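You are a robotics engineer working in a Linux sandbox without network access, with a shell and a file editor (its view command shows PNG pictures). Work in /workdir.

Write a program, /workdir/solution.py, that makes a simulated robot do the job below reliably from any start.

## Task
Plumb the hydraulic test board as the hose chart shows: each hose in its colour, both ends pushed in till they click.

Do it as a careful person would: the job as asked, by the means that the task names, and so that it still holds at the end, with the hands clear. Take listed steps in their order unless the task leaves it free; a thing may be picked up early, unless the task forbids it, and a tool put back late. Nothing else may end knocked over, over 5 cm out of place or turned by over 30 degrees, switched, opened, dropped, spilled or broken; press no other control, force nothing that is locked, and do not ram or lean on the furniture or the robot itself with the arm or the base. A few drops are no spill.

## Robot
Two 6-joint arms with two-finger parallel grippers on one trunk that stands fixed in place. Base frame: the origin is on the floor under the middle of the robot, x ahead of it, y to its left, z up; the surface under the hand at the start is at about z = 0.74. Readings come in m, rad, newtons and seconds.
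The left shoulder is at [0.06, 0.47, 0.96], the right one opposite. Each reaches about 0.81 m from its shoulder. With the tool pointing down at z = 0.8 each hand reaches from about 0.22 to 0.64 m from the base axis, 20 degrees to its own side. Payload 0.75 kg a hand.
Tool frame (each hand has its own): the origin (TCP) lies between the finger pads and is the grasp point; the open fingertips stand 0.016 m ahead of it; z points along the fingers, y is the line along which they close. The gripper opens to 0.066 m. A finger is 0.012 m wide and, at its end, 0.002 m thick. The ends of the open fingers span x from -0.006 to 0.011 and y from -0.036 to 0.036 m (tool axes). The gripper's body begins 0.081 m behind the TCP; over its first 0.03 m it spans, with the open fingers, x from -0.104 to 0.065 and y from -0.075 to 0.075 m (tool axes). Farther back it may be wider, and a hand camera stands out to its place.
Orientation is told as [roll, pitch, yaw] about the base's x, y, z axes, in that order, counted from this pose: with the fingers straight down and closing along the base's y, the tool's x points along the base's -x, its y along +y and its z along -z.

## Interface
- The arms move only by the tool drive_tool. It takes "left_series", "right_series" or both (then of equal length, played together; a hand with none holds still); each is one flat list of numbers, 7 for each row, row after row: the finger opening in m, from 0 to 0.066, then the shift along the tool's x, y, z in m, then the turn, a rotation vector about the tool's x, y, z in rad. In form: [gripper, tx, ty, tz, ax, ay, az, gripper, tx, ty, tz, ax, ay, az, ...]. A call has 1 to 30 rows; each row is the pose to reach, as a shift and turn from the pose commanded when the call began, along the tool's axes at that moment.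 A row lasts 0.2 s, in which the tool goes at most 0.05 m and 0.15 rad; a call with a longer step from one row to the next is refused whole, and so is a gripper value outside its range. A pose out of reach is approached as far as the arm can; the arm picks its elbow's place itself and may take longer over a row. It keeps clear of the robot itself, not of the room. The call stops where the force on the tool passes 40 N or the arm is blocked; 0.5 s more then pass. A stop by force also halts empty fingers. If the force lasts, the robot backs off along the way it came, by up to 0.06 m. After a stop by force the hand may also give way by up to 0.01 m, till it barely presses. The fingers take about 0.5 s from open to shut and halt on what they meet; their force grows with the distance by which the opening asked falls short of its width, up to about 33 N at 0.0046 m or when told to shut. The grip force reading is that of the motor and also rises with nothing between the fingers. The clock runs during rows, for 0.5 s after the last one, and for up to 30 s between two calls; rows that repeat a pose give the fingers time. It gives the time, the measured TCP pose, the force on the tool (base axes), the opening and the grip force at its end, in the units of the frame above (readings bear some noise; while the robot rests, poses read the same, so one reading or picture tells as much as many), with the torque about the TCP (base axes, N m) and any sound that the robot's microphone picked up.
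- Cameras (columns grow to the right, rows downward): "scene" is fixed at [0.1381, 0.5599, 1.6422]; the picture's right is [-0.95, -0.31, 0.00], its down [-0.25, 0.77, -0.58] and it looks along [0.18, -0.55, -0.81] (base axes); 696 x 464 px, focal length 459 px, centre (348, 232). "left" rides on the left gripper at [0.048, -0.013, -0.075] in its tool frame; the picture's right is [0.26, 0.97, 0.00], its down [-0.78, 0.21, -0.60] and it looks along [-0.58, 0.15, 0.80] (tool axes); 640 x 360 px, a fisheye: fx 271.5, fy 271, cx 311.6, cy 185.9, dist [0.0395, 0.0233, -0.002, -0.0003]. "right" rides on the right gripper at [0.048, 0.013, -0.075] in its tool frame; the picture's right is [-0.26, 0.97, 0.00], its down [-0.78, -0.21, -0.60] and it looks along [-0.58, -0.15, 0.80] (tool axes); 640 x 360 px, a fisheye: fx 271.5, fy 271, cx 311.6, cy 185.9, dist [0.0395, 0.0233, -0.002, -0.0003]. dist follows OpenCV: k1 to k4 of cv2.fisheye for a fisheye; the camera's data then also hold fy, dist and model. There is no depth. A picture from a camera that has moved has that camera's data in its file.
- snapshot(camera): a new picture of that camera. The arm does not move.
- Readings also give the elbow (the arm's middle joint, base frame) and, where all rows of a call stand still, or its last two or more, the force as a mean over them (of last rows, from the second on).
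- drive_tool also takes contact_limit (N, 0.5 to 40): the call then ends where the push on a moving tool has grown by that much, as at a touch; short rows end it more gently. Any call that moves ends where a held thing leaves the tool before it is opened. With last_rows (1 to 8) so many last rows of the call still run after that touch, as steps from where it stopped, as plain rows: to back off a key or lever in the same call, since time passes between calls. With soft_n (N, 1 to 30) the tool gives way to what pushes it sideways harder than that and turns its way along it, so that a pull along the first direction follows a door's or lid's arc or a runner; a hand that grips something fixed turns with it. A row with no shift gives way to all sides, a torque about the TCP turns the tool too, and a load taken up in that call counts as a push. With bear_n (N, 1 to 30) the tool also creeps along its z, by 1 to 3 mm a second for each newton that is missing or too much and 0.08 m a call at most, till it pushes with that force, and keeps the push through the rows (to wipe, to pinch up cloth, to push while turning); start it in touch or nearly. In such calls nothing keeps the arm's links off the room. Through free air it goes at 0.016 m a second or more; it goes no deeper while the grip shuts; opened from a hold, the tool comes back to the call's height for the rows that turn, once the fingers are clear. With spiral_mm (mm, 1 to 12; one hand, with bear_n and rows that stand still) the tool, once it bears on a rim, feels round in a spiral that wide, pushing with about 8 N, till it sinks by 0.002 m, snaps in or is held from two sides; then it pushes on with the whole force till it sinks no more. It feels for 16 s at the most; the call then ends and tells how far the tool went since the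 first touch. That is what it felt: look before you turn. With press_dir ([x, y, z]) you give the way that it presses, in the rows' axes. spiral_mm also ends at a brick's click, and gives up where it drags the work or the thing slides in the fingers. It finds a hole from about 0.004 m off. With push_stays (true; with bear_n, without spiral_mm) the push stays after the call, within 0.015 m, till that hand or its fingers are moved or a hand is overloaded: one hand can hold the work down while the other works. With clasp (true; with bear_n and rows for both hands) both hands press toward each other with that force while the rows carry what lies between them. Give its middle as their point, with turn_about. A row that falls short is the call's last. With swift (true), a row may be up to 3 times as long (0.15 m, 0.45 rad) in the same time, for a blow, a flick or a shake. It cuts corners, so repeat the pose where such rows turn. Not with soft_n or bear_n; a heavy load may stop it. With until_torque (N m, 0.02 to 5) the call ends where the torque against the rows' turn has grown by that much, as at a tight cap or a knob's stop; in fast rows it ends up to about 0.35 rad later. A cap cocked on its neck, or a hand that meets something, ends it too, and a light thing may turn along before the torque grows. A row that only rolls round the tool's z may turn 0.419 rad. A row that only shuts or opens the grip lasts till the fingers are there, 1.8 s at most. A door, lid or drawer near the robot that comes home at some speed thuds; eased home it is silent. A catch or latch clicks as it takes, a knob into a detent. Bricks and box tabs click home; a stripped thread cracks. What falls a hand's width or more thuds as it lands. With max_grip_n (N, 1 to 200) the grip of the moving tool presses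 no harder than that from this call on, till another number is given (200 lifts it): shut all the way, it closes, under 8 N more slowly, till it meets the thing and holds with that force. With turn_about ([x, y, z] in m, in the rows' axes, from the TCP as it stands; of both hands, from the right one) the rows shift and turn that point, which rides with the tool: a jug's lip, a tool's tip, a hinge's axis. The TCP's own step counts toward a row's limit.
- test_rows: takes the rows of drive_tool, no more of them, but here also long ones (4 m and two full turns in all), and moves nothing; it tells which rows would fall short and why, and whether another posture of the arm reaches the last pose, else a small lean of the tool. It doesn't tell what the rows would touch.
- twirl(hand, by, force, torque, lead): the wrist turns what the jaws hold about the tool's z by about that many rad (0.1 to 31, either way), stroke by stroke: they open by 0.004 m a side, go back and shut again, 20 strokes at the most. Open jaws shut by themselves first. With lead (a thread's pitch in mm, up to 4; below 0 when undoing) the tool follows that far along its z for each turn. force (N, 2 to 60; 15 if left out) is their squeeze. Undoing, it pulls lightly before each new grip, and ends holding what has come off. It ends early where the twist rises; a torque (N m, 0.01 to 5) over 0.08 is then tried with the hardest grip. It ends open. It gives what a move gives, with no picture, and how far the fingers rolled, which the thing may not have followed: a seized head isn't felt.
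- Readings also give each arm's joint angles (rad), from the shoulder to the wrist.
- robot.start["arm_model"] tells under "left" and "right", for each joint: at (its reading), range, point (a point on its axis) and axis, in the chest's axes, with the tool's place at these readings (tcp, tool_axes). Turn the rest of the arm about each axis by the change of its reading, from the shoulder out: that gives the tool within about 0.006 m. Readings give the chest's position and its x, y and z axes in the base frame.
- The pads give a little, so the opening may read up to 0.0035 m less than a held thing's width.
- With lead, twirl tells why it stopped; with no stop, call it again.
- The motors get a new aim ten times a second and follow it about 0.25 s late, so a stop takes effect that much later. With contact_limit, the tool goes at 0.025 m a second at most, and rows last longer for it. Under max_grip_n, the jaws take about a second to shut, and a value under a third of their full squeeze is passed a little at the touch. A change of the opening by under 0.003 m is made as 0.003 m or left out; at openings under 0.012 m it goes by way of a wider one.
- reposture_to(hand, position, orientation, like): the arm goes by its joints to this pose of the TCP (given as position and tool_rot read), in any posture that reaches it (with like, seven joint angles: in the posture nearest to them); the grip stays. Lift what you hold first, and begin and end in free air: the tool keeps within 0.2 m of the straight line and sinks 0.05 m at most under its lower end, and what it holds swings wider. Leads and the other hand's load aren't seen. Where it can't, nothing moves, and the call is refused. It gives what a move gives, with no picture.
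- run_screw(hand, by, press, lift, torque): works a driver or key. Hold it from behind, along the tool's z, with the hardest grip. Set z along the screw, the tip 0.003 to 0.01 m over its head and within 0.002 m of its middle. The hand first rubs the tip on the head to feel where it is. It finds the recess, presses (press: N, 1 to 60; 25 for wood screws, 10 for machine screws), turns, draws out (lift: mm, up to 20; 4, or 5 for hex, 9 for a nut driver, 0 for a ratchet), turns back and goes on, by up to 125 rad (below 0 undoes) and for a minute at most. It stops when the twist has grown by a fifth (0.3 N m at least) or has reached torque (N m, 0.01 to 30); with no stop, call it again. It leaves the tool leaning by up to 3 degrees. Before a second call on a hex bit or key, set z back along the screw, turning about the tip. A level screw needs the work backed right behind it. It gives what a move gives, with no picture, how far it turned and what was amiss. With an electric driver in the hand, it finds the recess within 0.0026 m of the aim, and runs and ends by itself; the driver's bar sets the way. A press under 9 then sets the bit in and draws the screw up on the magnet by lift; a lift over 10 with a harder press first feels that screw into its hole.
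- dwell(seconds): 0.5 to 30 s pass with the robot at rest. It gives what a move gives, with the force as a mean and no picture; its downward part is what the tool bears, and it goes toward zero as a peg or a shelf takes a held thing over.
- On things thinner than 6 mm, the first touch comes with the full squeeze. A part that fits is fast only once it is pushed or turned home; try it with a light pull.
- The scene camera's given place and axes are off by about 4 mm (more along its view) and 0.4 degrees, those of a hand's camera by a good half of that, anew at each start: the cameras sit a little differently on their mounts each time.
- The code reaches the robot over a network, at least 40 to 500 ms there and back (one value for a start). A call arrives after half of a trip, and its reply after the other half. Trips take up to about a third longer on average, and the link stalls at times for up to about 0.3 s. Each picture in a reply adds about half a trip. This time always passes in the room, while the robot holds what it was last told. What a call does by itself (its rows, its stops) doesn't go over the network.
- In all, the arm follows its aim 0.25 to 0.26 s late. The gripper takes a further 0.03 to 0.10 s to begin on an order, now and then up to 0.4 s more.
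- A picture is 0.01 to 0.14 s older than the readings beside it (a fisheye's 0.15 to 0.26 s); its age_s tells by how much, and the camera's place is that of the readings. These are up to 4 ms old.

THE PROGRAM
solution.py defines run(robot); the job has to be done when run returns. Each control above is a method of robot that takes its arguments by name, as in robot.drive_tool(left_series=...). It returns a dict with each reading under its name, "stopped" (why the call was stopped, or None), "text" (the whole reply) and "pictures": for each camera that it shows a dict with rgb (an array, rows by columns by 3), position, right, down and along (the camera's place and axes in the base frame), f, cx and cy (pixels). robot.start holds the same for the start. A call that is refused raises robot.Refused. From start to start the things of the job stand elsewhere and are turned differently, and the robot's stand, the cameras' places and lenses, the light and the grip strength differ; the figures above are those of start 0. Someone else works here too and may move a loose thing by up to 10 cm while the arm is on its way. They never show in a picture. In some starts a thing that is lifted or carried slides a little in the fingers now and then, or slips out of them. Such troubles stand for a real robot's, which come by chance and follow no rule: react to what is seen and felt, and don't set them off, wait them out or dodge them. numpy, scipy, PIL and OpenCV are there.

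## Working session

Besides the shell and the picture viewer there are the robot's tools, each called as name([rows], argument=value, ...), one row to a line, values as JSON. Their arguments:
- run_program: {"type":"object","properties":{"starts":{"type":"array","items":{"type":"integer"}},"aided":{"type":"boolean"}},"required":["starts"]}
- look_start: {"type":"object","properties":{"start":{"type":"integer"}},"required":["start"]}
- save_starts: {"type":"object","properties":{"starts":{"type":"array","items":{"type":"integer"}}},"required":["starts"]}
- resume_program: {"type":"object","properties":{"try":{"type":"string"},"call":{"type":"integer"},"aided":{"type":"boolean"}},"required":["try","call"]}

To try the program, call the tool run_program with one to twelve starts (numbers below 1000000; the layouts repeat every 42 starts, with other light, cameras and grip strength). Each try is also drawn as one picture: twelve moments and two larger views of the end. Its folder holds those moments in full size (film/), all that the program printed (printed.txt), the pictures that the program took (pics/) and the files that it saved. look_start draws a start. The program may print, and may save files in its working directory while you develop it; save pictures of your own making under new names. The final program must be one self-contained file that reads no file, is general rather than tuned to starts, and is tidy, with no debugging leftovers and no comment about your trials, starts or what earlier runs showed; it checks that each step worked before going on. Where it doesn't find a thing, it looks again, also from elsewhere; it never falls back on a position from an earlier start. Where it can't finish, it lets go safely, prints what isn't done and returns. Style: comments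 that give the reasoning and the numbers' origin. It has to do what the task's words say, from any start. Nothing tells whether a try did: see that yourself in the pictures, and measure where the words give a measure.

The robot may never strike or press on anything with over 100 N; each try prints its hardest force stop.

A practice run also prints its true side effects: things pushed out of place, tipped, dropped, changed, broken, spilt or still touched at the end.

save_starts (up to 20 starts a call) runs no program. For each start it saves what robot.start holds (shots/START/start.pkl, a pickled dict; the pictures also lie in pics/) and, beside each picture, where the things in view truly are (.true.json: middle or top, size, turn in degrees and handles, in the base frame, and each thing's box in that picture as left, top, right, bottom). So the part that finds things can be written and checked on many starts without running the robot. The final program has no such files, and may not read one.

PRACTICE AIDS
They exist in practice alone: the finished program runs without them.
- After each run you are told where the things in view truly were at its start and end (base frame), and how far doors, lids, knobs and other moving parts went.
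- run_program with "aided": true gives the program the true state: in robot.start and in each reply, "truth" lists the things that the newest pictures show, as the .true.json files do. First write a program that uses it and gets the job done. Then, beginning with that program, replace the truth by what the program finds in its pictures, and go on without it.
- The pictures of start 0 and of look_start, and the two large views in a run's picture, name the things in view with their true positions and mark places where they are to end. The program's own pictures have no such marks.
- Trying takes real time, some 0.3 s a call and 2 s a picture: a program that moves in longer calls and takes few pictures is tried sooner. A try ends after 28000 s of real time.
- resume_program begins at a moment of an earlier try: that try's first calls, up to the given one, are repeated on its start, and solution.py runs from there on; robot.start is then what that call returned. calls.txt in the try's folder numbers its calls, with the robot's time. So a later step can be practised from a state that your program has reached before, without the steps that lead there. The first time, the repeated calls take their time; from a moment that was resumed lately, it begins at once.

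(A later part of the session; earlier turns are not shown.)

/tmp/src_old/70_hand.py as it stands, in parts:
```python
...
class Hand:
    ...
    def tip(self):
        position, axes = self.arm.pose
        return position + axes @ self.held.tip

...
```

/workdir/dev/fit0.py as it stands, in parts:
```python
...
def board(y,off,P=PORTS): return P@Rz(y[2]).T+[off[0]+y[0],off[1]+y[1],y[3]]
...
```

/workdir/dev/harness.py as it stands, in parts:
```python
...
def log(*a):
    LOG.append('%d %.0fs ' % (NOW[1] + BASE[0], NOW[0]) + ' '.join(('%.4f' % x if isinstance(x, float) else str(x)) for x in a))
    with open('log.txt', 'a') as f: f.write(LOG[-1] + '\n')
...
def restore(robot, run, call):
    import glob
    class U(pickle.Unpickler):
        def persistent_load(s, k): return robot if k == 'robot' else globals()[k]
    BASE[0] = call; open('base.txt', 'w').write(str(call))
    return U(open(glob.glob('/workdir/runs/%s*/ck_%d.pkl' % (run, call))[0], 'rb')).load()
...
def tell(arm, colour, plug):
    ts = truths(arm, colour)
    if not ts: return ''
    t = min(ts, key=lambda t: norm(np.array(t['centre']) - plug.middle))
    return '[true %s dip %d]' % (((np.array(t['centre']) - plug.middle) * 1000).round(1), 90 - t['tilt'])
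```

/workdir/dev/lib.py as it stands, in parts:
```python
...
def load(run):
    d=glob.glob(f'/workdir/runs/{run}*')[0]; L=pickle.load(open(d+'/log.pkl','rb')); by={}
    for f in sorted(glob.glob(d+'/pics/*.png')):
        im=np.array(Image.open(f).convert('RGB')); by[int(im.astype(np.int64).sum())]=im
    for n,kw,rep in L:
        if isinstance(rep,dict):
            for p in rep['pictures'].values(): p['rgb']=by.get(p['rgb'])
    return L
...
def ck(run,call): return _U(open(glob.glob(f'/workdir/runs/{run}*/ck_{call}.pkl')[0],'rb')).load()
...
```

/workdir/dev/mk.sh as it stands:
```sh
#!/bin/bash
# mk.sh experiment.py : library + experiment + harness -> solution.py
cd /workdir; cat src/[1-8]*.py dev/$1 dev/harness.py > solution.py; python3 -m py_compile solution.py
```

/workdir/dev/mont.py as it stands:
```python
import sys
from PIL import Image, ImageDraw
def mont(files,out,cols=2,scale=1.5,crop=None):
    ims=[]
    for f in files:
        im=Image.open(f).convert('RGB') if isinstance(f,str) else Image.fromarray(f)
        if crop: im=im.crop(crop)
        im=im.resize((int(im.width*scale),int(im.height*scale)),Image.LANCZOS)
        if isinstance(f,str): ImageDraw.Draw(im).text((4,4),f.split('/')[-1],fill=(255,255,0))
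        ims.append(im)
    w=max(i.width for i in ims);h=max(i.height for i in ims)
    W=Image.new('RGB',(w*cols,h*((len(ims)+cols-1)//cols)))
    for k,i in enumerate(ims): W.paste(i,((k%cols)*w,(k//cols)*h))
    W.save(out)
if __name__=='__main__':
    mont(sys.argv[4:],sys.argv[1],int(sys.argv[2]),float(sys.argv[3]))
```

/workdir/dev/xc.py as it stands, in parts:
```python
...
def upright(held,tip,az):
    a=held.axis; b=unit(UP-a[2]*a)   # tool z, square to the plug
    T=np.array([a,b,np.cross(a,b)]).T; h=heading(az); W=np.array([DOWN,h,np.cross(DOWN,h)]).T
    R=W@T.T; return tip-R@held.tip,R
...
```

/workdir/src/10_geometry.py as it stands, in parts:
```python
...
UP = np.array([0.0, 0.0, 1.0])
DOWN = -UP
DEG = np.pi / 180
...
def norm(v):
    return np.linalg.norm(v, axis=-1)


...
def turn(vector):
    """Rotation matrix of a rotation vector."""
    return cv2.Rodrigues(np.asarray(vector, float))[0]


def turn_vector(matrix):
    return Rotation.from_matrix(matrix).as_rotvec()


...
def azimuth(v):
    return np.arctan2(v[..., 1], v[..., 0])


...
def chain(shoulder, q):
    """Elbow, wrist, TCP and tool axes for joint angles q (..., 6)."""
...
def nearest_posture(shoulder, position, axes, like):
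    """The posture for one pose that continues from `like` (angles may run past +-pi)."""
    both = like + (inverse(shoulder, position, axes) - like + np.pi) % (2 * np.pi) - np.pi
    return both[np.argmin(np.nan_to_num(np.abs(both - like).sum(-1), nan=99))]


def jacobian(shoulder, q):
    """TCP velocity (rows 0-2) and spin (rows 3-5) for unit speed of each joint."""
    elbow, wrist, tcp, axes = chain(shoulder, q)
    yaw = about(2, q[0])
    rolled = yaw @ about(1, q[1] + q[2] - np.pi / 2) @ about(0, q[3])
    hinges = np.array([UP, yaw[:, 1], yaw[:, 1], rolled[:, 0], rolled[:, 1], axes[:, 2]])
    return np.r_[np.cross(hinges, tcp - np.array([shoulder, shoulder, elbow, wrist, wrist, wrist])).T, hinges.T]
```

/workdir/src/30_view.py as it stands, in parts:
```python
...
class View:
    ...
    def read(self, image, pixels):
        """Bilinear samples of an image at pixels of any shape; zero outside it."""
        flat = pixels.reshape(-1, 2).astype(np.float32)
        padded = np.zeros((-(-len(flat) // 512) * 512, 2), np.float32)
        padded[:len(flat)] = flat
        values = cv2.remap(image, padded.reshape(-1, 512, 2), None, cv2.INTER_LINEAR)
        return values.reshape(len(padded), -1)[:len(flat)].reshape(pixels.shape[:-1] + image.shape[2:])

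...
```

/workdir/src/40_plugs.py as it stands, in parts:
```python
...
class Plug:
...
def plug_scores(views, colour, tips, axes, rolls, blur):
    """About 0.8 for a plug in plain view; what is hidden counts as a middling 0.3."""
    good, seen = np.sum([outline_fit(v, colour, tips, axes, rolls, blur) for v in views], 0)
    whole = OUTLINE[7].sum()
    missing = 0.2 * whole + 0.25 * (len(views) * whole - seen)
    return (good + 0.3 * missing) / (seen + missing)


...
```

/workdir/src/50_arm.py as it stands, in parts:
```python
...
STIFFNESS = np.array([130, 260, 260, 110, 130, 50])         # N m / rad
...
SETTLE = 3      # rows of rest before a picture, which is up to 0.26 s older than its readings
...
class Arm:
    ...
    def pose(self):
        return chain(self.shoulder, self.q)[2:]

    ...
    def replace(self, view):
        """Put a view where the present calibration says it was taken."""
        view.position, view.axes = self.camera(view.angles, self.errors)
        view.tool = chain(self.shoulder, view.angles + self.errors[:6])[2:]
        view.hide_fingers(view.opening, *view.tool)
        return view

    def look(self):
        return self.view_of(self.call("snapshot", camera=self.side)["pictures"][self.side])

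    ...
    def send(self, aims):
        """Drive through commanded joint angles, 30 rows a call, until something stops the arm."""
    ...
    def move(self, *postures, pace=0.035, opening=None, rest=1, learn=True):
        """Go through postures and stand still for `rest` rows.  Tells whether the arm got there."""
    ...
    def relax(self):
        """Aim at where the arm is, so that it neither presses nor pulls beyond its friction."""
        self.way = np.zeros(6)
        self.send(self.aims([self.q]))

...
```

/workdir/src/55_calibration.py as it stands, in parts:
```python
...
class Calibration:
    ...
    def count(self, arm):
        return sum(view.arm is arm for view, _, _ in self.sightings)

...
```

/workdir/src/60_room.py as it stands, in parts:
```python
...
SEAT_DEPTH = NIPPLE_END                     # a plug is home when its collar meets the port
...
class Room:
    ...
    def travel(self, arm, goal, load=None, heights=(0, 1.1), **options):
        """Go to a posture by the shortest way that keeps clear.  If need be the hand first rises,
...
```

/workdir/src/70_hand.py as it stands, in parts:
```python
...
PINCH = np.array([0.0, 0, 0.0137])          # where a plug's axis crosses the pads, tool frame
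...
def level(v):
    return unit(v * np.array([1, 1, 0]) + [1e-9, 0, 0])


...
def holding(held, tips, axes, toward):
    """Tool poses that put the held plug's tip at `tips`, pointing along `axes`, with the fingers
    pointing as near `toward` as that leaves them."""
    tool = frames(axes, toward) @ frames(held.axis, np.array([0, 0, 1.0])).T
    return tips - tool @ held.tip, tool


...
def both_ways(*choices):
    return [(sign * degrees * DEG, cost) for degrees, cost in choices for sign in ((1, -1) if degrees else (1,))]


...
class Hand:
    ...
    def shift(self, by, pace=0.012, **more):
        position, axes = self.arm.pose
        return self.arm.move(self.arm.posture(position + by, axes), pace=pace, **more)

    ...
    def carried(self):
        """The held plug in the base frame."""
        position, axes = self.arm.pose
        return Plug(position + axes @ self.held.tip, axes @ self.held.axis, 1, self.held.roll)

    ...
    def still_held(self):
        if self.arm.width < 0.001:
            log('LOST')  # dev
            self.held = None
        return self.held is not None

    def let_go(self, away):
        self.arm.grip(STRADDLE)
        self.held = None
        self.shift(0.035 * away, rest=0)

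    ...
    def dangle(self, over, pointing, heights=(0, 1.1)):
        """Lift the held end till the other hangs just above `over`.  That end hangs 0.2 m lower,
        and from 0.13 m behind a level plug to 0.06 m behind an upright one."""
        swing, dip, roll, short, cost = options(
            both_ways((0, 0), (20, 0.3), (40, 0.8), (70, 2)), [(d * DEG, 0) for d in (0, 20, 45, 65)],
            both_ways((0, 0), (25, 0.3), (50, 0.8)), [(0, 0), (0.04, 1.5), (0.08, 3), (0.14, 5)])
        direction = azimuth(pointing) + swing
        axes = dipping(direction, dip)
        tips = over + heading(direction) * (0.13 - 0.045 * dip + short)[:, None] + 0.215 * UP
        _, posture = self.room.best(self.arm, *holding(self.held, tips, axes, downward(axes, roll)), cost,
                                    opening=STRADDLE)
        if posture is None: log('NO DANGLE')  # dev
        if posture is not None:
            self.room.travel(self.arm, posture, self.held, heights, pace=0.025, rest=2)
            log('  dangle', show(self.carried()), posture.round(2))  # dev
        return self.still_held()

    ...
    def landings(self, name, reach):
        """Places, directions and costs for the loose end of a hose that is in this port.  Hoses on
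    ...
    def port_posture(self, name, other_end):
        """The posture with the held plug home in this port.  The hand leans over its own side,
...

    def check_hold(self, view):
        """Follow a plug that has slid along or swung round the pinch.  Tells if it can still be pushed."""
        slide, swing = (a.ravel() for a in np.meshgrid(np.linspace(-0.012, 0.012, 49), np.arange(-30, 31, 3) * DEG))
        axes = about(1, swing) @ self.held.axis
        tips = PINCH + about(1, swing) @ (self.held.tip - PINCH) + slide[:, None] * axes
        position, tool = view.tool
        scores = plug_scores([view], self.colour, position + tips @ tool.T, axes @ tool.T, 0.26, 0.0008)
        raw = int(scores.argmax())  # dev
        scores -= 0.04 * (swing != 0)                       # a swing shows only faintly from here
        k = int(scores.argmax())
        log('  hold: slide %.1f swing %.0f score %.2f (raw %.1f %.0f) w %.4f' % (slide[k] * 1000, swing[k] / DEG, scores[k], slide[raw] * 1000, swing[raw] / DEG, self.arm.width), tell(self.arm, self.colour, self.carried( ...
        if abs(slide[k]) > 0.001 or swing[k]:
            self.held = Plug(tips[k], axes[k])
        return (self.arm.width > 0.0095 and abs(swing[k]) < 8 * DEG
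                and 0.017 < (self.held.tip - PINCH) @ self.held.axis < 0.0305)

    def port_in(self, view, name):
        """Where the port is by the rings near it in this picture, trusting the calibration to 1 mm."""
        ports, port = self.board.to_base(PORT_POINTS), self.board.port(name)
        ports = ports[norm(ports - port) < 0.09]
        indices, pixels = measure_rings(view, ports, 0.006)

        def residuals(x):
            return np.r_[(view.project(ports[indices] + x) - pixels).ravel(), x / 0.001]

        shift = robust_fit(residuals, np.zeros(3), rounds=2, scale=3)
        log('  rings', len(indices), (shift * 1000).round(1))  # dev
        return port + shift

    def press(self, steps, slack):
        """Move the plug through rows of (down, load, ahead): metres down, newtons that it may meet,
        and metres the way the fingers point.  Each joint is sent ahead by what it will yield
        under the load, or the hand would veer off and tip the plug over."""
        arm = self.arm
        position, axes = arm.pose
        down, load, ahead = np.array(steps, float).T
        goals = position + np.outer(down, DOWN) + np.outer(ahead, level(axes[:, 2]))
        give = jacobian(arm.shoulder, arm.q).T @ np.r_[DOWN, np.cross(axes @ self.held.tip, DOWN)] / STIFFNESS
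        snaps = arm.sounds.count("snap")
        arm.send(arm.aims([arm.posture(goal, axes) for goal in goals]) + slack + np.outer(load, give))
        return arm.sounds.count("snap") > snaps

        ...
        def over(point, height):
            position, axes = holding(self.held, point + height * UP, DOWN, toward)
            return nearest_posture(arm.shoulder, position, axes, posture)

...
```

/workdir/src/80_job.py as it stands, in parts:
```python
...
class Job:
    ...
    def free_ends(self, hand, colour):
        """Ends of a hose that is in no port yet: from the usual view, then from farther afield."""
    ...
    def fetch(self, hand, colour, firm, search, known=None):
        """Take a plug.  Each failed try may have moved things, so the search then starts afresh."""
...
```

```bash
cd /workdir; python3 - <<'E'
import re
s=open('src/70_hand.py').read()
a=s.index("    def check_hold(self, view):"); b=s.index("    def port_in(self, view, name):")
s=s[:a]+'''    def check_hold(self, view):
        """Follow a plug that has slid in the fingers.  Tells if it can still be pushed."""
        slides = np.linspace(-0.012, 0.012, 49)
        tips = self.held.tip + slides[:, None] * self.held.axis
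        position, tool = view.tool
        scores = plug_scores([view], self.colour, position + tips @ tool.T,
                             np.tile(tool @ self.held.axis, (len(tips), 1)), 0.26, 0.0008)
        k = int(scores.argmax())
        log('  hold: slide %.1f score %.2f w %.4f' % (slides[k] * 1000, scores[k], self.arm.width), tell(self.arm, self.colour, self.carried()))  # dev
        if abs(slides[k]) > 0.001:
            self.held = Plug(tips[k], self.held.axis)
        return self.arm.width > 0.0095 and 0.017 < (self.held.tip - PINCH) @ self.held.axis < 0.0305

'''+s[b:]
a=s.index("    def press(self, steps, slack):")
s=s[:a]+'''    def upright(self, tip, toward, like):
        """The posture that holds the plug upright with its tip at this point."""
        return nearest_posture(self.arm.shoulder, *holding(self.held, tip, DOWN, toward), like)

    def poise(self, point, toward, lead):
        """Bring the tip just over a point.  The joints stick and stop a millimetre or two off, but
        the same way each time: so come down again, with the aim led by what was missed."""
        for _ in range(4):
            self.arm.move(*(self.upright(point + lead + h * UP, toward, self.arm.q) for h in (0.013, HOVER)),
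                          pace=0.006, learn=False)
            miss = self.carried().tip - point - HOVER * UP
            log('    poise', (np.array([miss @ toward, miss @ np.cross(UP, toward), miss[2]]) * 1000).round(1))  # dev
            lead = lead - np.clip(0.85 * miss, -0.003, 0.003)
            if norm(miss[:2]) < 0.0008 and abs(miss[2]) < 0.002:
                break
        return lead

    def give(self):
        """How far each joint yields to a newton that pushes the held plug's tip up."""
        lever = self.arm.pose[1] @ self.held.tip
        return jacobian(self.arm.shoulder, self.arm.q).T @ np.r_[DOWN, np.cross(lever, DOWN)] / STIFFNESS

    def tap(self, level, slack):
        """Feel for the bore.  A hand that veers on the rim tips the plug in the fingers, so the
        tip sinks with hardly any force, and then the shoulder alone presses, with about 6 N,
        while the joints beyond it are aimed at the middle of their friction and stay put."""
        arm, (position, axes) = self.arm, self.arm.pose
        way = self.carried().tip[2] - level + 0.0025
        aims = arm.aims([arm.posture(position + share * way * DOWN, axes) for share in (0.5, 1)]) + slack
        eased = aims[-1] - arm.friction * arm.way * [0, 0, 1, 1, 1, 1]
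        pressed = eased + self.give() * [0, 6, 4, 4, 4, 4]
        arm.send(np.array([*aims, aims[-1], (eased + pressed) / 2, pressed, pressed]))
        return level - self.carried().tip[2]

    def push(self, rows, toward, slack):
        """Move the tip through rows of (point, newtons that it may meet).  Each joint is sent ahead
        by what it will yield under that load, or the hand would veer off and tip the plug over."""
        arm = self.arm
        path = [self.upright(point, toward, arm.q) for point, _ in rows]
        arm.send(arm.aims(path) + slack + np.outer([load for _, load in rows], self.give()))

    def plug_in(self, name, other_end, heights):
        """Put the held plug into a port.  True once it has clicked and the fingers are off it."""
        arm = self.arm
        posture = self.port_posture(name, other_end)
        if posture is None:
            log('NO PORT POSTURE')  # dev
            return False
        toward = level(chain(arm.shoulder, posture)[3][:, 2])
        log('  port', name, 'az %.0f' % (azimuth(toward) / DEG), posture.round(2))  # dev

        def note(tag):  # dev
            d = (self.carried().tip - port) * 1000; log('  %-6s tip %.1f %.1f %.1f' % (tag, d @ toward, d @ np.cross(UP, toward), d[2]), arm.force)  # dev

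        port, lead, snaps, pushes = self.board.port(name), np.zeros(3), arm.sounds.count("snap"), 0
        self.room.travel(arm, self.upright(port + 0.045 * UP, toward, posture), self.held, heights, pace=0.025, rest=0)
        for attempt, (ahead, aside) in enumerate(SEARCH):
            if attempt % LOOK_EVERY == 0:
                arm.move(self.upright(port + 0.02 * UP, toward, posture), pace=0.012, rest=SETTLE)
                view = arm.look()
                if not (self.still_held() and self.check_hold(view)):
                    return False
                port = self.port_in(view, name)
            point = port + ahead * toward + aside * np.cross(UP, toward)
            lead = self.poise(point, toward, lead)
            point[:2] = self.carried().tip[:2]
            slack = arm.command - arm.aims([arm.q])[0]
            sunk = self.tap(port[2], slack)
            note('tap')  # dev
            # On the rim a hard push would only tip the plug over; in the bore it sinks about 3 mm.
            if sunk > PUSH_FROM and arm.sounds.count("snap") == snaps:
                depths = np.linspace(sunk, SEAT_DEPTH, 4)[[1, 2, 3, 3]]
                self.push([(point + d * DOWN, load) for d, load in zip(depths, (10, 16, 22, 22))], toward, slack)
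                note('push')  # dev
                if arm.sounds.count("snap") == snaps:
                    self.push([(point + SEAT_DEPTH * DOWN + step / 1000 * toward, 25)
                               for step in (-1, -2, -3, -3, -1.5, 0, 1.5, 3)], toward, slack)
                    note('rock')  # dev
                pushes += 1
            arm.relax()
            if arm.sounds.count("snap") > snaps:
                self.room.seated[name] = self.colour
                self.let_go(-arm.pose[1][:, 2])
                return True
            if pushes == 3:
                break
        self.shift(0.03 * UP, rest=0)
        return False


HOVER = 0.003
LOOK_EVERY = 3
PUSH_FROM = 0.0017
# Where to try for the bore, along and across the fingers (m).  Its funnel is good for 3 mm, and
# the plug's place in the fingers is least sure along the camera's line of sight.
SEARCH = [(0, 0), (0.003, 0), (-0.003, 0), (0, 0.003), (0, -0.003), (0.006, 0), (-0.006, 0)]
'''
s=s.replace("[(d * DEG, 0) for d in (0, 20, 45, 65)],\n            both_ways((0, 0), (25, 0.3)","[(d * DEG, cost) for d, cost in ((0, 2), (20, 0), (45, 0), (65, 0))],\n            both_ways((0, 0), (25, 0.3)")
open('src/70_hand.py','w').write(s)
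E
cat > dev/x9.py <<'E'

PUSH_FROM = 1
SEARCH = [(a/1000, b/1000) for a, b in [(0,0),(1,0),(-1,0),(2,0),(-2,0),(3,0),(-3,0),(4,0),(-4,0),(0,0),(0,1.5),(0,-1.5),(0,3),(0,-3),(0,4.5),(0,-4.5),(0,0),(0,0),(0,0)]]
def run(robot):
    k = int(os.getcwd().split('start')[-1])
    job = restore(robot, '030_start%d' % k, 29)
    what, hand, colour, ports = job.todo[0]
    job.fetch(hand, colour, True, lambda: job.free_ends(hand, colour))
    middles, _, cost = hand.landings(ports[0], 0.2)
    landing = middles[cost.argmin()]
    log('  landing', landing.round(3))
    hand.dangle(landing, hand.carried().axis)
    robot.snapshot(camera='scene')
    hand.plug_in(ports[0], landing, (0, 0))
    robot.snapshot(camera='scene')
E
bash dev/mk.sh x9.py
```

```text
(no output)
```

resume_program(try="runs/030_start3", call=29, aided=true)

```text
start 3: the program ran to its end; ended at 274 s after 122 calls; force stops 0; side effects: hose green a is still touched; picture: runs/031_start3/film.png
truly, at the start (base frame, m): red hose middle [0.46, 0.173, 0.743]; red hose end middle [0.314, 0.174, 0.746], turned -90.0 degrees; red hose end middle [0.606, 0.174, 0.746], turned -90.0 degrees; blue hose middle [0.561, -0.299, 0.743]; blue hose end middle [0.415, -0.315, 0.746], turned -83.0 degrees; blue hose end middle [0.706, -0.28, 0.746], turned -84.0 degrees; yellow hose middle [0.456, 0.218, 0.743]; yellow hose end middle [0.311, 0.209, 0.746], turned -87.0 degrees; yellow hose end middle [0.603, 0.224, 0.746], turned -87.0 degrees; yellow hose middle [0.504, -0.382, 0.743]; yellow hose end middle [0.357, -0.385, 0.746], turned -89.0 degrees; yellow hose end middle [0.65, -0.381, 0.746], turned -89.0 degrees; green hose middle [0.446, 0.253, 0.743]; green hose end middle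 [0.299, 0.246, 0.746], turned -87.0 degrees; green hose end middle [0.592, 0.262, 0.746], turned -87.0 degrees; green hose middle [0.46, -0.247, 0.743]
truly, at the end (base frame, m): red hose middle [0.46, 0.161, 0.743]; red hose end middle [0.605, 0.174, 0.746], turned -85.0 degrees; blue hose middle [0.561, -0.299, 0.743]; blue hose end middle [0.415, -0.315, 0.746], turned -83.0 degrees; blue hose end middle [0.706, -0.28, 0.746], turned -84.0 degrees; yellow hose middle [0.457, 0.208, 0.743]; yellow hose end middle [0.602, 0.224, 0.746], turned -83.0 degrees; yellow hose middle [0.504, -0.382, 0.743]; yellow hose end middle [0.357, -0.385, 0.746], turned -89.0 degrees; yellow hose end middle [0.65, -0.381, 0.746], turned -89.0 degrees; green hose middle [0.393, 0.028, 0.825]; green hose end middle [0.35, -0.055, 0.827], turned -78.0 degrees; green hose end middle [0.402, 0.15, 0.753], turned 15.0 degrees; green hose middle [0.46, -0.247, 0.743]; green hose end middle [0.314, -0.246, 0.746], turned -90.0 degrees; green hose end middle [0.606, -0.246, 0.746], turned -90.0 degrees
```

```bash
cd /workdir; cut -c1-150 $(ls -d runs/* | tail -1)/log.txt
```

```text
31 81s  near ends green ['mid [0.3078 0.2442 0.7458] az -178 dip -0 s 0.75']
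35 88s   close look mid [0.3077 0.2443 0.7459] az -178 dip -1 s 0.79 [true [-8.7  1.7  0.1] dip 0]
37 92s   above mid [0.3078 0.2443 0.7459] az -177 dip -0 s 0.80 now 0.79 firm [24. 52.  0.  0.  0.] 0.0240 [-0.52  0.75  1.68 -0.35  1.33 -0.37]
40 96s   picked mid [0.3079 0.2444 0.7459] az -177 dip -1 s 0.80 [true [-8.9  1.6  0.1] dip 0] miss [-0.6 -1.1  0.7] theta 52.0 back 24.8 n 1.0 y -1.0
41 98s   landing [0.406 0.136 0.746]
42 101s   dangle mid [0.3068 0.1336 0.9675] az -178 dip 20 s 1.00 [-0.81  0.38  1.34 -0.23  1.63 -0.84]
43 101s   port 3 az -25 [-1.27  0.79  1.51  1.4   0.63 -1.95]
46 108s   hold: slide -0.5 score 0.49 w 0.0122 [true [-5.4  3.   0.4] dip 89]
46 108s   rings 5 [0.5 0.5 0.1]
47 110s     poise [-0.  -0.1 -0.5]
48 112s   tap    tip 1.2 -0.7 -2.0 [-1.3  2.9 10.6]
50 115s     poise [-1.3  1.4 -1.9]
51 116s     poise [ 2.7 -1.8  1.9]
52 118s     poise [-0.4  1.4  0.8]
53 120s     poise [-0.4  0.3 -1.2]
54 122s   tap    tip 0.8 -0.7 -2.1 [-1.3  4.9  8.9]
56 125s     poise [ 0.6 -0.5 -0.7]
57 127s   tap    tip 0.5 -0.4 -1.9 [0.5 1.6 8.1]
60 130s   hold: slide -0.5 score 0.51 w 0.0122 [true [-4.9  2.8 -0.1] dip 89]
60 130s   rings 5 [0.4 0.5 0.1]
61 132s     poise [-0.8 -1.4  2. ]
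62 133s     poise [-0.1  1.  -0.8]
63 135s     poise [ 0.8  0.8 -0.4]
64 137s     poise [ 0.  -0.8  0.8]
65 139s   tap    tip 2.2 -0.7 -2.6 [-1.9  2.5  9.2]
67 142s     poise [0.7 1.1 1.7]
68 144s     poise [-1.1  0.3 -1.1]
69 146s     poise [ 0.5 -0.9  0.9]
70 147s     poise [-1.2  1.  -0.6]
71 149s   tap    tip -1.3 -0.3 0.1 [-1.7  5.2 13.7]
73 152s     poise [ 0.4 -2.2  0.2]
74 154s     poise [ 0.9  0.7 -1.2]
75 156s     poise [-0.3  0.5  0.5]
76 158s   tap    tip 3.1 -0.3 -2.3 [-0.7 -0.9  9.4]
79 161s   hold: slide -0.5 score 0.51 w 0.0122 [true [-5.4  3.3  0.9] dip 85]
79 161s   rings 5 [0.4 0.4 0. ]
80 162s     poise [-0.  -1.2  0.1]
81 164s     poise [-0.2  0.3 -0.1]
82 166s   tap    tip -2.2 -0.5 0.2 [-1.4  1.5 11. ]
84 169s     poise [-0.9  0.4  0.7]
85 171s     poise [ 0.1 -1.4  0.1]
86 173s     poise [-0.3  0.5 -0.1]
87 175s   tap    tip 5.4 -0.1 -0.3 [-1.9 -0.9 10.2]
89 178s     poise [1.6 0.9 0.7]
90 179s     poise [ 0.5 -0.2 -1.2]
91 181s   tap    tip -2.4 -0.3 -0.3 [-0.7  2.3 10.5]
94 184s   hold: slide -1.0 score 0.50 w 0.0122 [true [-6.1  3.3  0.9] dip 83]
94 184s   rings 5 [0.3 0.1 0.1]
95 186s     poise [-0.6  1.3  0.4]
96 188s     poise [ 0.5 -1.2  0.6]
97 190s     poise [ 0.  -0.6  0.7]
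98 192s   tap    tip 0.9 -0.5 0.8 [-3.2  8.6 15.2]
100 194s     poise [-1.6 -0.8 -1.5]
101 196s     poise [0.9 0.1 2.4]
102 198s     poise [1.1 0.1 0.1]
103 200s     poise [ 0.4  1.7 -1.6]
104 202s   tap    tip 1.6 3.0 0.9 [-2.7  7.7 14.4]
106 204s     poise [-2.8 -1.5 -1.3]
107 206s     poise [ 0.9 -0.4  2. ]
108 208s     poise [-0.4  1.2 -0.4]
109 210s     poise [ 1.6 -0.   0.7]
110 212s   tap    tip 3.8 0.1 -1.6 [-0.6  3.3 10.9]
113 214s   hold: slide 0.0 score 0.46 w 0.0120 [true [-5.6  2.9 -0.7] dip 83]
113 214s   rings 5 [ 0.5  0.5 -0. ]
114 217s     poise [-1.8 -0.7 -1.7]
115 218s     poise [0.8 0.1 0. ]
116 220s     poise [ 0.6  0.8 -0.9]
117 222s     poise [-0.4 -0.3 -0.2]
118 224s   tap    tip 1.1 1.7 1.0 [-1.  -0.2 11.9]
120 227s     poise [0.2 0.5 1.8]
121 229s   tap    tip 1.9 -2.7 0.6 [-3.3  8.8 14.6]
123 232s     poise [-1.9 -1.5 -0.5]
124 234s     poise [-0.  -1.7  1. ]
125 235s     poise [1.5 1.1 0. ]
126 237s     poise [ 0.4  1.8 -0.8]
127 239s   tap    tip 2.4 5.0 0.9 [-0.8  4.6 12.9]
130 242s   hold: slide 0.0 score 0.47 w 0.0120 [true [-5.2  3.   0.1] dip 83]
130 242s   rings 5 [ 0.2  0.3 -0.1]
131 244s     poise [ 0.4  0.4 -0.2]
132 246s   tap    tip 1.9 -5.4 0.7 [-2.3  6.7 14.2]
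134 249s     poise [-1.5 -1.7  0.7]
135 251s     poise [ 1.3 -0.7  0. ]
136 252s     poise [0.6 0.1 0.7]
137 254s   tap    tip 2.3 -0.4 -0.2 [ 0.3  6.5 10.2]
139 257s     poise [-0.3  1.5 -0.2]
140 259s     poise [-0.4  0.3 -0.4]
141 261s   tap    tip 1.7 -0.4 0.3 [-1.2  6.7 11. ]
144 264s   hold: slide 0.0 score 0.46 w 0.0120 [true [-5.3  2.7 -0.5] dip 83]
144 264s   rings 5 [ 0.3  0.5 -0.2]
145 266s     poise [ 0.7 -0.6  1.7]
146 268s     poise [-0.1 -1.3 -1.2]
147 269s     poise [-0.3  0.6 -0.4]
148 271s   tap    tip 1.6 -0.1 0.6 [-1.4  3.7 12.1]
151 274s real 463 cpu 2
```

```bash
cd /workdir; cat > dev/j1.py <<'E'
import sys; sys.path.insert(0,'/workdir/dev')
from lib import *
run=sys.argv[1]; d=glob.glob(f'/workdir/runs/{run}*')[0]; L=pickle.load(open(d+'/log.pkl','rb')); base=int(open(d+'/base.txt').read()) if os.path.exists(d+'/base.txt') else 0
job=ck(sys.argv[2],base or 29); arms={h.arm.side:h.arm for h in job.hands}
# replay commanded pose
cmd={s:a.command.copy() for s,a in arms.items()}
for k,(n,kw,rep) in enumerate(L):
    if n!='drive_tool': continue
    key=[x for x in kw if x.endswith('series')][0]; s=key.split('_')[0]; a=arms[s]; r=np.reshape(kw[key],(-1,7))
    _,_,p,R=chain(a.shoulder,cmd[s]); qs=[cmd[s]]
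    for row in r: qs.append(nearest_posture(a.shoulder,p+R@row[1:4],R@turn(row[4:]),qs[-1]))
    before=a.read.copy(); a.note(rep); cmd[s]=qs[-1] if not rep['stopped'] else a.read.copy()
    if int(sys.argv[3])<=k+base<=int(sys.argv[4]):
        qs=np.array(qs)
        print(k+base,len(r),'err',((a.read-cmd[s])*1000).round(1),'last step',((qs[-1]-qs[max(0,len(qs)-4)])*1000).round(0),'moved',((a.read-before)*1000).round(1))
E
python3 dev/j1.py 031_start3 030_start3 45 100
```

```text
45 6 err [-0.5  4.7 12.6 -9.2  3.2  4.9] last step [0. 0. 0. 0. 0. 0.] moved [  1.8  51.5  -1.3  76.5 -18.1 -93.4]
47 5 err [ -1.6   6.1  11.9 -15.8   1.2  11. ] last step [  0.  22.  -2.  26.  -4. -33.] moved [  0.4  37.6  -1.1  41.8 -10.8 -50.4]
48 6 err [-1.3 -5.9 -0.9  9.6 -1.3 -4.2] last step [ 0. 14. 13. -8.  1.  3.] moved [  0.2  12.6  -1.   30.   -3.  -28.4]
49 1 err [-2.1 17.4  5.7 -2.5  0.5  2.5] last step [  0. -23.  -7.  12.  -1.  -7.] moved [-0.5  0.6 -0.7 -0.4  0.4  0.1]
50 6 err [-0.8  5.9  3.7 -9.6  0.9  5.9] last step [  0.  44.  -2.  36. -11. -39.] moved [  1.8 -12.8   6.1 -26.    1.4  27.8]
51 6 err [-1.2 10.3  7.6 -4.4  5.6 -4.7] last step [ -0.  44.  -2.  36. -11. -39.] moved [ -0.4   5.1 -20.6  -5.4   6.4   2.6]
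52 5 err [ 1.   4.5 17.5  2.2  3.5 -7.1] last step [  0.  44. -18.  37.  -4. -39.] moved [ -0.2  -9.   23.9  20.2  -3.4 -20.4]
53 5 err [ 2.1  6.1 15.2 -8.3  0.5  2.8] last step [  0.  44.  -2.  36. -11. -39.] moved [ -0.1   5.9  -8.3 -13.3  -1.7  12.4]
54 6 err [ 0.8 -6.6  0.1  2.5 -0.1 -1.4] last step [ 0. 14. 13. -8.  1.  3.] moved [ -1.3  10.4  -3.1  13.6  -0.8 -15. ]
55 1 err [-1.9 17.2  6.3 -1.5 -0.2  2.7] last step [  2. -23.  -6.   5.  -0.  -4.] moved [-0.4  0.3 -0.1  0.6 -0.3  0.4]
56 6 err [ 2.6  9.2 11.1 -9.6 -0.   3.6] last step [ -0.  44. -17.  36. -11. -39.] moved [ -0.7 -12.4   4.6 -15.9   2.6  13.6]
57 6 err [ 2.6 -3.2 -3.7  4.9  1.1  0.3] last step [ 0. 14. 13. -8.  1.  3.] moved [ -0.   11.8  -3.   18.6   0.7 -15.7]
58 1 err [-2.1 17.5  5.4 -1.8  0.1  6.2] last step [  4. -20. -10.   7.   1.  -2.] moved [-0.5  0.6 -1.   0.3 -0.   3.8]
59 5 err [-2.1 37.1  1.   4.5 -3.5 -7.4] last step [0. 0. 0. 0. 0. 0.] moved [  0.5 -41.5  10.5 -57.1   7.   62.7]
61 4 err [ -2.4   6.8   9.4 -18.2   2.4  16.5] last step [  0.  22.  -2.  26.  -4. -33.] moved [  1.2  27.6 -15.8  24.2  -7.2 -27.1]
62 5 err [ -2.4   8.8  10.9 -14.1   6.1   7.9] last step [  0.  47. -18.  37. -11. -41.] moved [  2.7   4.6   3.6  11.4   0.7 -15.4]
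63 5 err [-1.3 10.1 13.2 -0.6  5.7 -0.5] last step [  0.  47. -18.  37. -11. -41.] moved [ 0.1  1.6 -1.3  8.6  1.  -3.2]
64 5 err [  2.1   7.5  10.4 -15.   -0.2  13.3] last step [ -0.  47. -17.  37. -11. -41.] moved [ -0.5  -3.4  -2.9 -16.4  -4.3  14.7]
65 6 err [ 0.9 -5.  -0.7  6.3  0.9  0.6] last step [ 0. 14. 13. -9.  2.  4.] moved [ -1.3  15.1   0.5  29.1   0.1 -28.9]
66 1 err [-1.5 19.5  5.2 -2.  -1.   3.1] last step [  2. -24.  -7.   8.   1.   0.] moved [ 0.  -0.  -1.2 -0.3 -1.1  2.8]
67 6 err [ 3.7  3.4 15.9 -3.8  0.2  2.2] last step [  0.  47. -18.  37. -11. -41.] moved [ -2.4 -25.9  23.6  -5.9   3.1  -3.6]
68 5 err [  2.3   5.1  13.9 -17.1   2.3  13.8] last step [  0.  47.  -2.  37. -10. -41.] moved [ -3.6   5.5  -3.8 -11.7   3.4   7.8]
69 5 err [ 1.3  4.8 16.   0.4  1.8 -2.3] last step [  0.  47.  -2.  37. -11. -41.] moved [ 0.2 -0.3 -2.1 12.5 -0.6 -8.9]
70 5 err [ 0.9  2.9 20.7 -3.1  2.3  4.1] last step [  0.  47. -18.  37. -10. -41.] moved [ 0.1 -2.5  9.1  1.8 -0.6  0.2]
71 6 err [  1.1 -10.9   1.5   8.    2.5   1.5] last step [ 0. 14. 13. -9.  1.  4.] moved [  0.2  10.6  -7.4  15.3  -0.2 -14.5]
72 1 err [-1.5 19.6  6.6 -0.7 -1.3 -1.7] last step [  3. -30.  -5.  10.   2.   1.] moved [ 0.1  0.   0.2  1.  -1.5 -2. ]
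73 6 err [ -3.6   7.9   9.2 -12.5   6.2  10.4] last step [  0.  47.  -2.  37. -11. -41.] moved [  5.3   5.2 -29.5 -41.    2.5  48.4]
74 5 err [ -0.3  10.4   6.3 -19.5   4.1  14.3] last step [  0.  47. -18.  37.  -4. -41.] moved [ 5.4 -1.3  5.8  0.5 -4.6 -3.7]
75 5 err [  2.6   5.9  14.1 -10.1  -0.6   4.7] last step [  0.  47. -18.  37. -11. -41.] moved [-1.1 -7.   8.5  6.1 -2.8 -7.1]
76 6 err [ 0.4 -4.9 -2.7  2.7  2.4  1.4] last step [ 0. 14. 13. -9.  2.  4.] moved [ -2.2  16.   -5.2  19.8   2.2 -18.6]
77 1 err [-2.  20.   5.4 -4.3  0.1  8.5] last step [  2. -24.  -9.   4.   2.   1.] moved [-0.5  0.5 -1.  -2.7 -0.   8.2]
78 5 err [ 2.9 38.4  5.2  4.7 -5.3 -8.3] last step [0. 0. 0. 0. 0. 0.] moved [  0.2 -48.9  22.9 -53.    8.2  53.3]
80 4 err [ 0.4  9.4 11.  -9.5  1.4  3.6] last step [  0.  22. -16.  26. -11. -33.] moved [ -9.3  27.   -1.8  46.5  -3.1 -63.8]
81 5 err [-0.4  9.5 14.  -1.3  4.  -4.8] last step [  0.  49. -16.  37. -11. -42.] moved [  0.7  -1.8   7.1  11.8   1.1 -11.8]
82 6 err [-0.  -8.   1.6 11.2  0.8 -7.7] last step [ 0. 14. 12. -9.  2.  5.] moved [  0.3   8.   -1.8  17.7  -3.4 -15.5]
83 1 err [-2.  21.6  9.1  2.9 -1.2 -7.1] last step [  1. -29.  -7.  13.   1.  -7.] moved [-0.5  0.2  0.7  4.2 -0.6 -6. ]
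84 6 err [-2.4  4.7 20.6  1.5  1.3 -6.3] last step [  0.  49.  -2.  37. -11. -42.] moved [ 10.7  -0.5 -19.3 -33.5  -3.7  46.6]
85 5 err [ -3.6   7.9  11.9 -11.1   3.2   3.5] last step [  0.  49.  -2.  37. -11. -42.] moved [ -0.6   6.6 -13.2 -13.8   1.6  11.9]
86 5 err [-2.8  6.1 15.5 -9.4  1.6  5.8] last step [ -0.  49. -16.  37. -11. -42.] moved [ 2.4 -4.1  8.8  6.3 -3.4 -2.1]
87 6 err [-3.4 -7.6  0.4 10.8  3.9 -8.7] last step [ 0. 14. 12. -9.  2.  5.] moved [ -0.5  12.1  -4.3  25.6   2.1 -27.4]
88 1 err [-1.9 21.4  8.7 -0.1 -1.9 -1.2] last step [ -2. -29.  -8.  12.   4.  -8.] moved [-0.3  0.1  0.3  1.2 -1.3 -0.2]
89 6 err [  2.3   6.5  11.5 -13.5   2.3   6.5] last step [ -0.  49. -16.  37. -11. -42.] moved [ -8.6 -24.4  26.5 -18.2   6.6   2.2]
90 5 err [ 2.7  9.9 10.1 -9.4 -0.1  7.6] last step [  0.  49. -16.  37. -11. -42.] moved [-2.9  4.   0.3  5.5 -0.5 -3.4]
91 6 err [ 2.6 -6.1 -1.   9.5  0.8 -7.9] last step [ 0. 14. 12. -9.  2.  5.] moved [ -0.1   7.1  -0.1  21.3   1.1 -24.6]
92 1 err [-2.  21.8  7.3 -2.6 -0.4 -3.4] last step [  4. -28.  -9.  11.   1.  -7.] moved [-0.5  0.5 -1.1 -1.3  0.2 -2.4]
93 5 err [ -0.8  38.9  18.   10.6  -8.7 -12.4] last step [0. 0. 0. 0. 0. 0.] moved [  7.5 -36.8  -6.  -67.7   1.   94.3]
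95 4 err [ 2.1  7.1 16.  -4.7  3.8 -4.9] last step [  0.  22.  -2.  26. -11. -33.] moved [ -2.   32.   -0.2  44.5  -1.  -65.5]
96 5 err [  3.1   7.7   9.6 -15.9  -0.6  10.8] last step [  0.  50.  -2.  39. -11. -44.] moved [  0.3   4.4 -12.7 -14.9  -3.3  19.7]
97 5 err [ 1.8  6.7 13.5 -1.8 -0.7 -3.3] last step [  0.  50. -16.  39. -11. -44.] moved [ -0.5  -2.6   9.4  19.6  -1.4 -20.3]
98 6 err [ -0.2 -10.5   1.3  15.4   6.1  -6.7] last step [  0.  14.  12. -10.   2.   6.] moved [ -2.1  10.2  -1.7  23.6   6.4 -17.6]
99 1 err [-1.2 23.   7.7  0.5 -1.5 -4.8] last step [  1. -33.  -7.  15.   7.  -4.] moved [ 0.3  0.4 -0.7 -0.2 -1.  -1.8]
100 5 err [-4.3 10.2 12.  -6.2  4.4 -0.4] last step [ -0.  50. -16.  39.  -7. -44.] moved [  0.5  -9.8   9.  -19.3  -3.4  14. ]
```

```bash
cd /workdir; cat > dev/j2.py <<'E'
import sys; sys.path.insert(0,'/workdir/dev')
from lib import *
run=sys.argv[1]; d=glob.glob(f'/workdir/runs/{run}*')[0]; L=pickle.load(open(d+'/log.pkl','rb')); base=int(open(d+'/base.txt').read()) if os.path.exists(d+'/base.txt') else 0
job=ck(sys.argv[2],base or 29); arms={h.arm.side:h.arm for h in job.hands}
cmd={s:a.command.copy() for s,a in arms.items()}; E=[];T=[];K=[]
for k,(n,kw,rep) in enumerate(L):
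    if n!='drive_tool': continue
    key=[x for x in kw if x.endswith('series')][0]; s=key.split('_')[0]; a=arms[s]; r=np.reshape(kw[key],(-1,7))
    _,_,p,R=chain(a.shoulder,cmd[s]); qs=[cmd[s]]
    for row in r: qs.append(nearest_posture(a.shoulder,p+R@row[1:4],R@turn(row[4:]),qs[-1]))
    a.note(rep); cmd[s]=qs[-1] if not rep['stopped'] else a.read.copy()
    if int(sys.argv[3])<=k+base<=int(sys.argv[4]):
        tau=jacobian(a.shoulder,a.read).T@np.r_[rep[s+'_ft_force'],rep[s+'_torque']]
        E.append((a.read-cmd[s])*1000);T.append(tau);K.append(k+base)
E=np.array(E);T=np.array(T)
for j in range(6):
    A=np.c_[T[:,j],np.ones(len(E))]; x=np.linalg.lstsq(A,E[:,j],rcond=None)[0]
    print(j,'K %.0f off %.1f resid %.1f sd err %.1f sd tau %.2f'%(1000/x[0],x[1],(A@x-E[:,j]).std(),E[:,j].std(),T[:,j].std()))
for k,e,t in list(zip(K,E,T))[:30]: print(k,e.round(1),t.round(2))
E
python3 dev/j2.py 031_start3 030_start3 45 150
```

```text
0 K 1535 off -0.5 resid 2.1 sd err 2.2 sd tau 0.95
1 K 245 off 14.8 resid 4.5 sd err 11.8 sd tau 2.68
2 K 340 off 7.5 resid 3.4 sd err 6.4 sd tau 1.83
3 K 79 off -0.3 resid 5.4 sd err 8.3 sd tau 0.50
4 K 543 off -1.0 resid 2.5 sd err 3.2 sd tau 1.11
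5 K -36 off -1.3 resid 6.3 sd err 6.6 sd tau 0.07
45 [-0.5  4.7 12.6 -9.2  3.2  4.9] [ 1.05 -1.31  1.18 -0.44  1.43 -0.15]
47 [ -1.6   6.1  11.9 -15.8   1.2  11. ] [ 0.47 -1.47  1.55 -0.5   1.52 -0.09]
48 [-1.3 -5.9 -0.9  9.6 -1.3 -4.2] [ 0.18 -5.83 -2.59  0.63  0.88 -0.13]
49 [-2.1 17.4  5.7 -2.5  0.5  2.5] [ 0.23  0.37 -0.34  0.22  0.04  0.08]
50 [-0.8  5.9  3.7 -9.6  0.9  5.9] [ 0.25 -1.29 -0.46 -0.01  0.57 -0.11]
51 [-1.2 10.3  7.6 -4.4  5.6 -4.7] [ 0.54 -0.88  1.28 -0.22  1.27  0.06]
52 [ 1.   4.5 17.5  2.2  3.5 -7.1] [ 0.96 -0.87  1.72 -0.35  1.49  0.03]
53 [ 2.1  6.1 15.2 -8.3  0.5  2.8] [ 1.47 -0.81  2.44 -0.75  1.9  -0.12]
54 [ 0.8 -6.6  0.1  2.5 -0.1 -1.4] [ 0.96 -4.52 -1.4   0.43  1.41 -0.08]
55 [-1.9 17.2  6.3 -1.5 -0.2  2.7] [-0.2   0.1  -0.15  0.07  0.07  0.04]
56 [ 2.6  9.2 11.1 -9.6 -0.   3.6] [ 1.19 -1.49  1.86 -0.49  1.49 -0.02]
57 [ 2.6 -3.2 -3.7  4.9  1.1  0.3] [ 0.76 -4.61 -2.31  0.6   0.8  -0.11]
58 [-2.1 17.5  5.4 -1.8  0.1  6.2] [ 0.26  0.05  0.9  -0.15  0.42  0.05]
59 [-2.1 37.1  1.   4.5 -3.5 -7.4] [-1.71  2.57 -1.67  0.42 -2.31  0.05]
61 [ -2.4   6.8   9.4 -18.2   2.4  16.5] [ 1.21 -0.94  1.96 -0.58  1.71 -0.07]
62 [ -2.4   8.8  10.9 -14.1   6.1   7.9] [ 1.42 -1.02  2.11 -0.65  1.49 -0.11]
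63 [-1.3 10.1 13.2 -0.6  5.7 -0.5] [ 2.07 -0.9   2.43 -0.73  2.11 -0.12]
64 [  2.1   7.5  10.4 -15.   -0.2  13.3] [ 1.49 -0.62  2.7  -0.81  1.96 -0.11]
65 [ 0.9 -5.  -0.7  6.3  0.9  0.6] [ 0.01 -4.91 -2.06  0.49  1.   -0.1 ]
66 [-1.5 19.5  5.2 -2.  -1.   3.1] [-0.77 -0.5   0.09 -0.18 -0.18 -0.  ]
67 [ 3.7  3.4 15.9 -3.8  0.2  2.2] [ 1.02 -1.29  1.32 -0.48  1.49 -0.14]
68 [  2.3   5.1  13.9 -17.1   2.3  13.8] [ 1.37 -0.63  2.22 -0.69  1.75 -0.1 ]
69 [ 1.3  4.8 16.   0.4  1.8 -2.3] [ 0.76 -1.4   0.78 -0.35  1.24 -0.14]
70 [ 0.9  2.9 20.7 -3.1  2.3  4.1] [ 1.79 -1.02  2.08 -0.63  1.88 -0.1 ]
71 [  1.1 -10.9   1.5   8.    2.5   1.5] [ 0.49 -7.12 -2.71  0.7   1.2  -0.04]
72 [-1.5 19.6  6.6 -0.7 -1.3 -1.7] [-0.66  0.63 -0.68  0.23 -0.45  0.02]
73 [ -3.6   7.9   9.2 -12.5   6.2  10.4] [ 0.73 -1.25  1.55 -0.53  1.54 -0.12]
74 [ -0.3  10.4   6.3 -19.5   4.1  14.3] [ 1.04 -1.05  2.09 -0.6   1.78 -0.07]
75 [  2.6   5.9  14.1 -10.1  -0.6   4.7] [ 1.5  -1.25  2.07 -0.63  1.61 -0.11]
76 [ 0.4 -4.9 -2.7  2.7  2.4  1.4] [-0.37 -5.58 -3.28  0.86  0.68 -0.07]
```

```bash
cd /workdir; cat >> dev/j2.py <<'E'
E
cat > dev/j3.py <<'E'
import sys; sys.path.insert(0,'/workdir/dev')
from lib import *
run=sys.argv[1]; d=glob.glob(f'/workdir/runs/{run}*')[0]; L=pickle.load(open(d+'/log.pkl','rb')); base=int(open(d+'/base.txt').read()) if os.path.exists(d+'/base.txt') else 0
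job=ck(sys.argv[2],base or 29); arms={h.arm.side:h.arm for h in job.hands}
cmd={s:a.command.copy() for s,a in arms.items()}; out=[]
for k,(n,kw,rep) in enumerate(L):
    if n!='drive_tool': continue
    key=[x for x in kw if x.endswith('series')][0]; s=key.split('_')[0]; a=arms[s]; r=np.reshape(kw[key],(-1,7))
    _,_,p,R=chain(a.shoulder,cmd[s]); qs=[cmd[s]]
    for row in r: qs.append(nearest_posture(a.shoulder,p+R@row[1:4],R@turn(row[4:]),qs[-1]))
    a.note(rep); cmd[s]=qs[-1] if not rep['stopped'] else a.read.copy()
    if k+base>=47 and len(r)>=4 and (qs[-1]-qs[-3])[1]>0.015 and (qs[-1]-qs[-3])[3]>0.012:
        _,_,p,R=chain(a.shoulder,cmd[s]); _,_,p2,R2=chain(a.shoulder,a.read)
        rough=np.delete(rep[s+'_joint angles'],2)*a.signs
        out.append((k+base,cmd[s][3],(a.read-cmd[s])*1000,(rough-cmd[s])*1000,(p2-p)*1000,turn_vector(R2@R.T)*1000,rep['t']-L[k-1][2].get('t',0),len(r)))
for o in sorted(out,key=lambda o:o[1]): print(o[0],'%.4f'%o[1],o[2].round(1),o[4].round(1),o[5].round(1),'%.2f'%(o[6]-0.2*o[7]))
print(np.std([o[2] for o in out],0),np.std([o[3] for o in out],0),np.std([o[4] for o in out],0),np.std([o[5] for o in out],0))
print(np.corrcoef(np.array([np.r_[o[4],o[5]] for o in out]).T).round(2))
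print(np.corrcoef(np.array([o[2] for o in out]).T).round(2))
E
python3 dev/j3.py 031_start3 030_start3 | cut -c1-140
```

```text
nan nan nan nan
nan
nan
numpy/_core/_methods.py:222: RuntimeWarning: Degrees of freedom <= 0 for slice
  ret = _var(a, axis=axis, dtype=dtype, out=out, ddof=ddof,
numpy/_core/_methods.py:180: RuntimeWarning: invalid value encountered in divide
  arrmean = um.true_divide(arrmean, div, out=arrmean,
numpy/_core/_methods.py:214: RuntimeWarning: invalid value encountered in scalar divide
  ret = ret.dtype.type(ret / rcount)
numpy/lib/_function_base_impl.py:571: RuntimeWarning: Mean of empty slice.
  avg = a.mean(axis, **keepdims_kw)
numpy/_core/_methods.py:136: RuntimeWarning: invalid value encountered in divide
  ret = um.true_divide(
numpy/lib/_function_base_impl.py:3057: RuntimeWarning: Degrees of freedom <= 0 for slice
  c = cov(x, y, rowvar, dtype=dtype)
numpy/lib/_function_base_impl.py:2914: RuntimeWarning: divide by zero encountered in divide
  c *= np.true_divide(1, fact)
numpy/lib/_function_base_impl.py:2914: RuntimeWarning: invalid value encountered in multiply
  c *= np.true_divide(1, fact)
```

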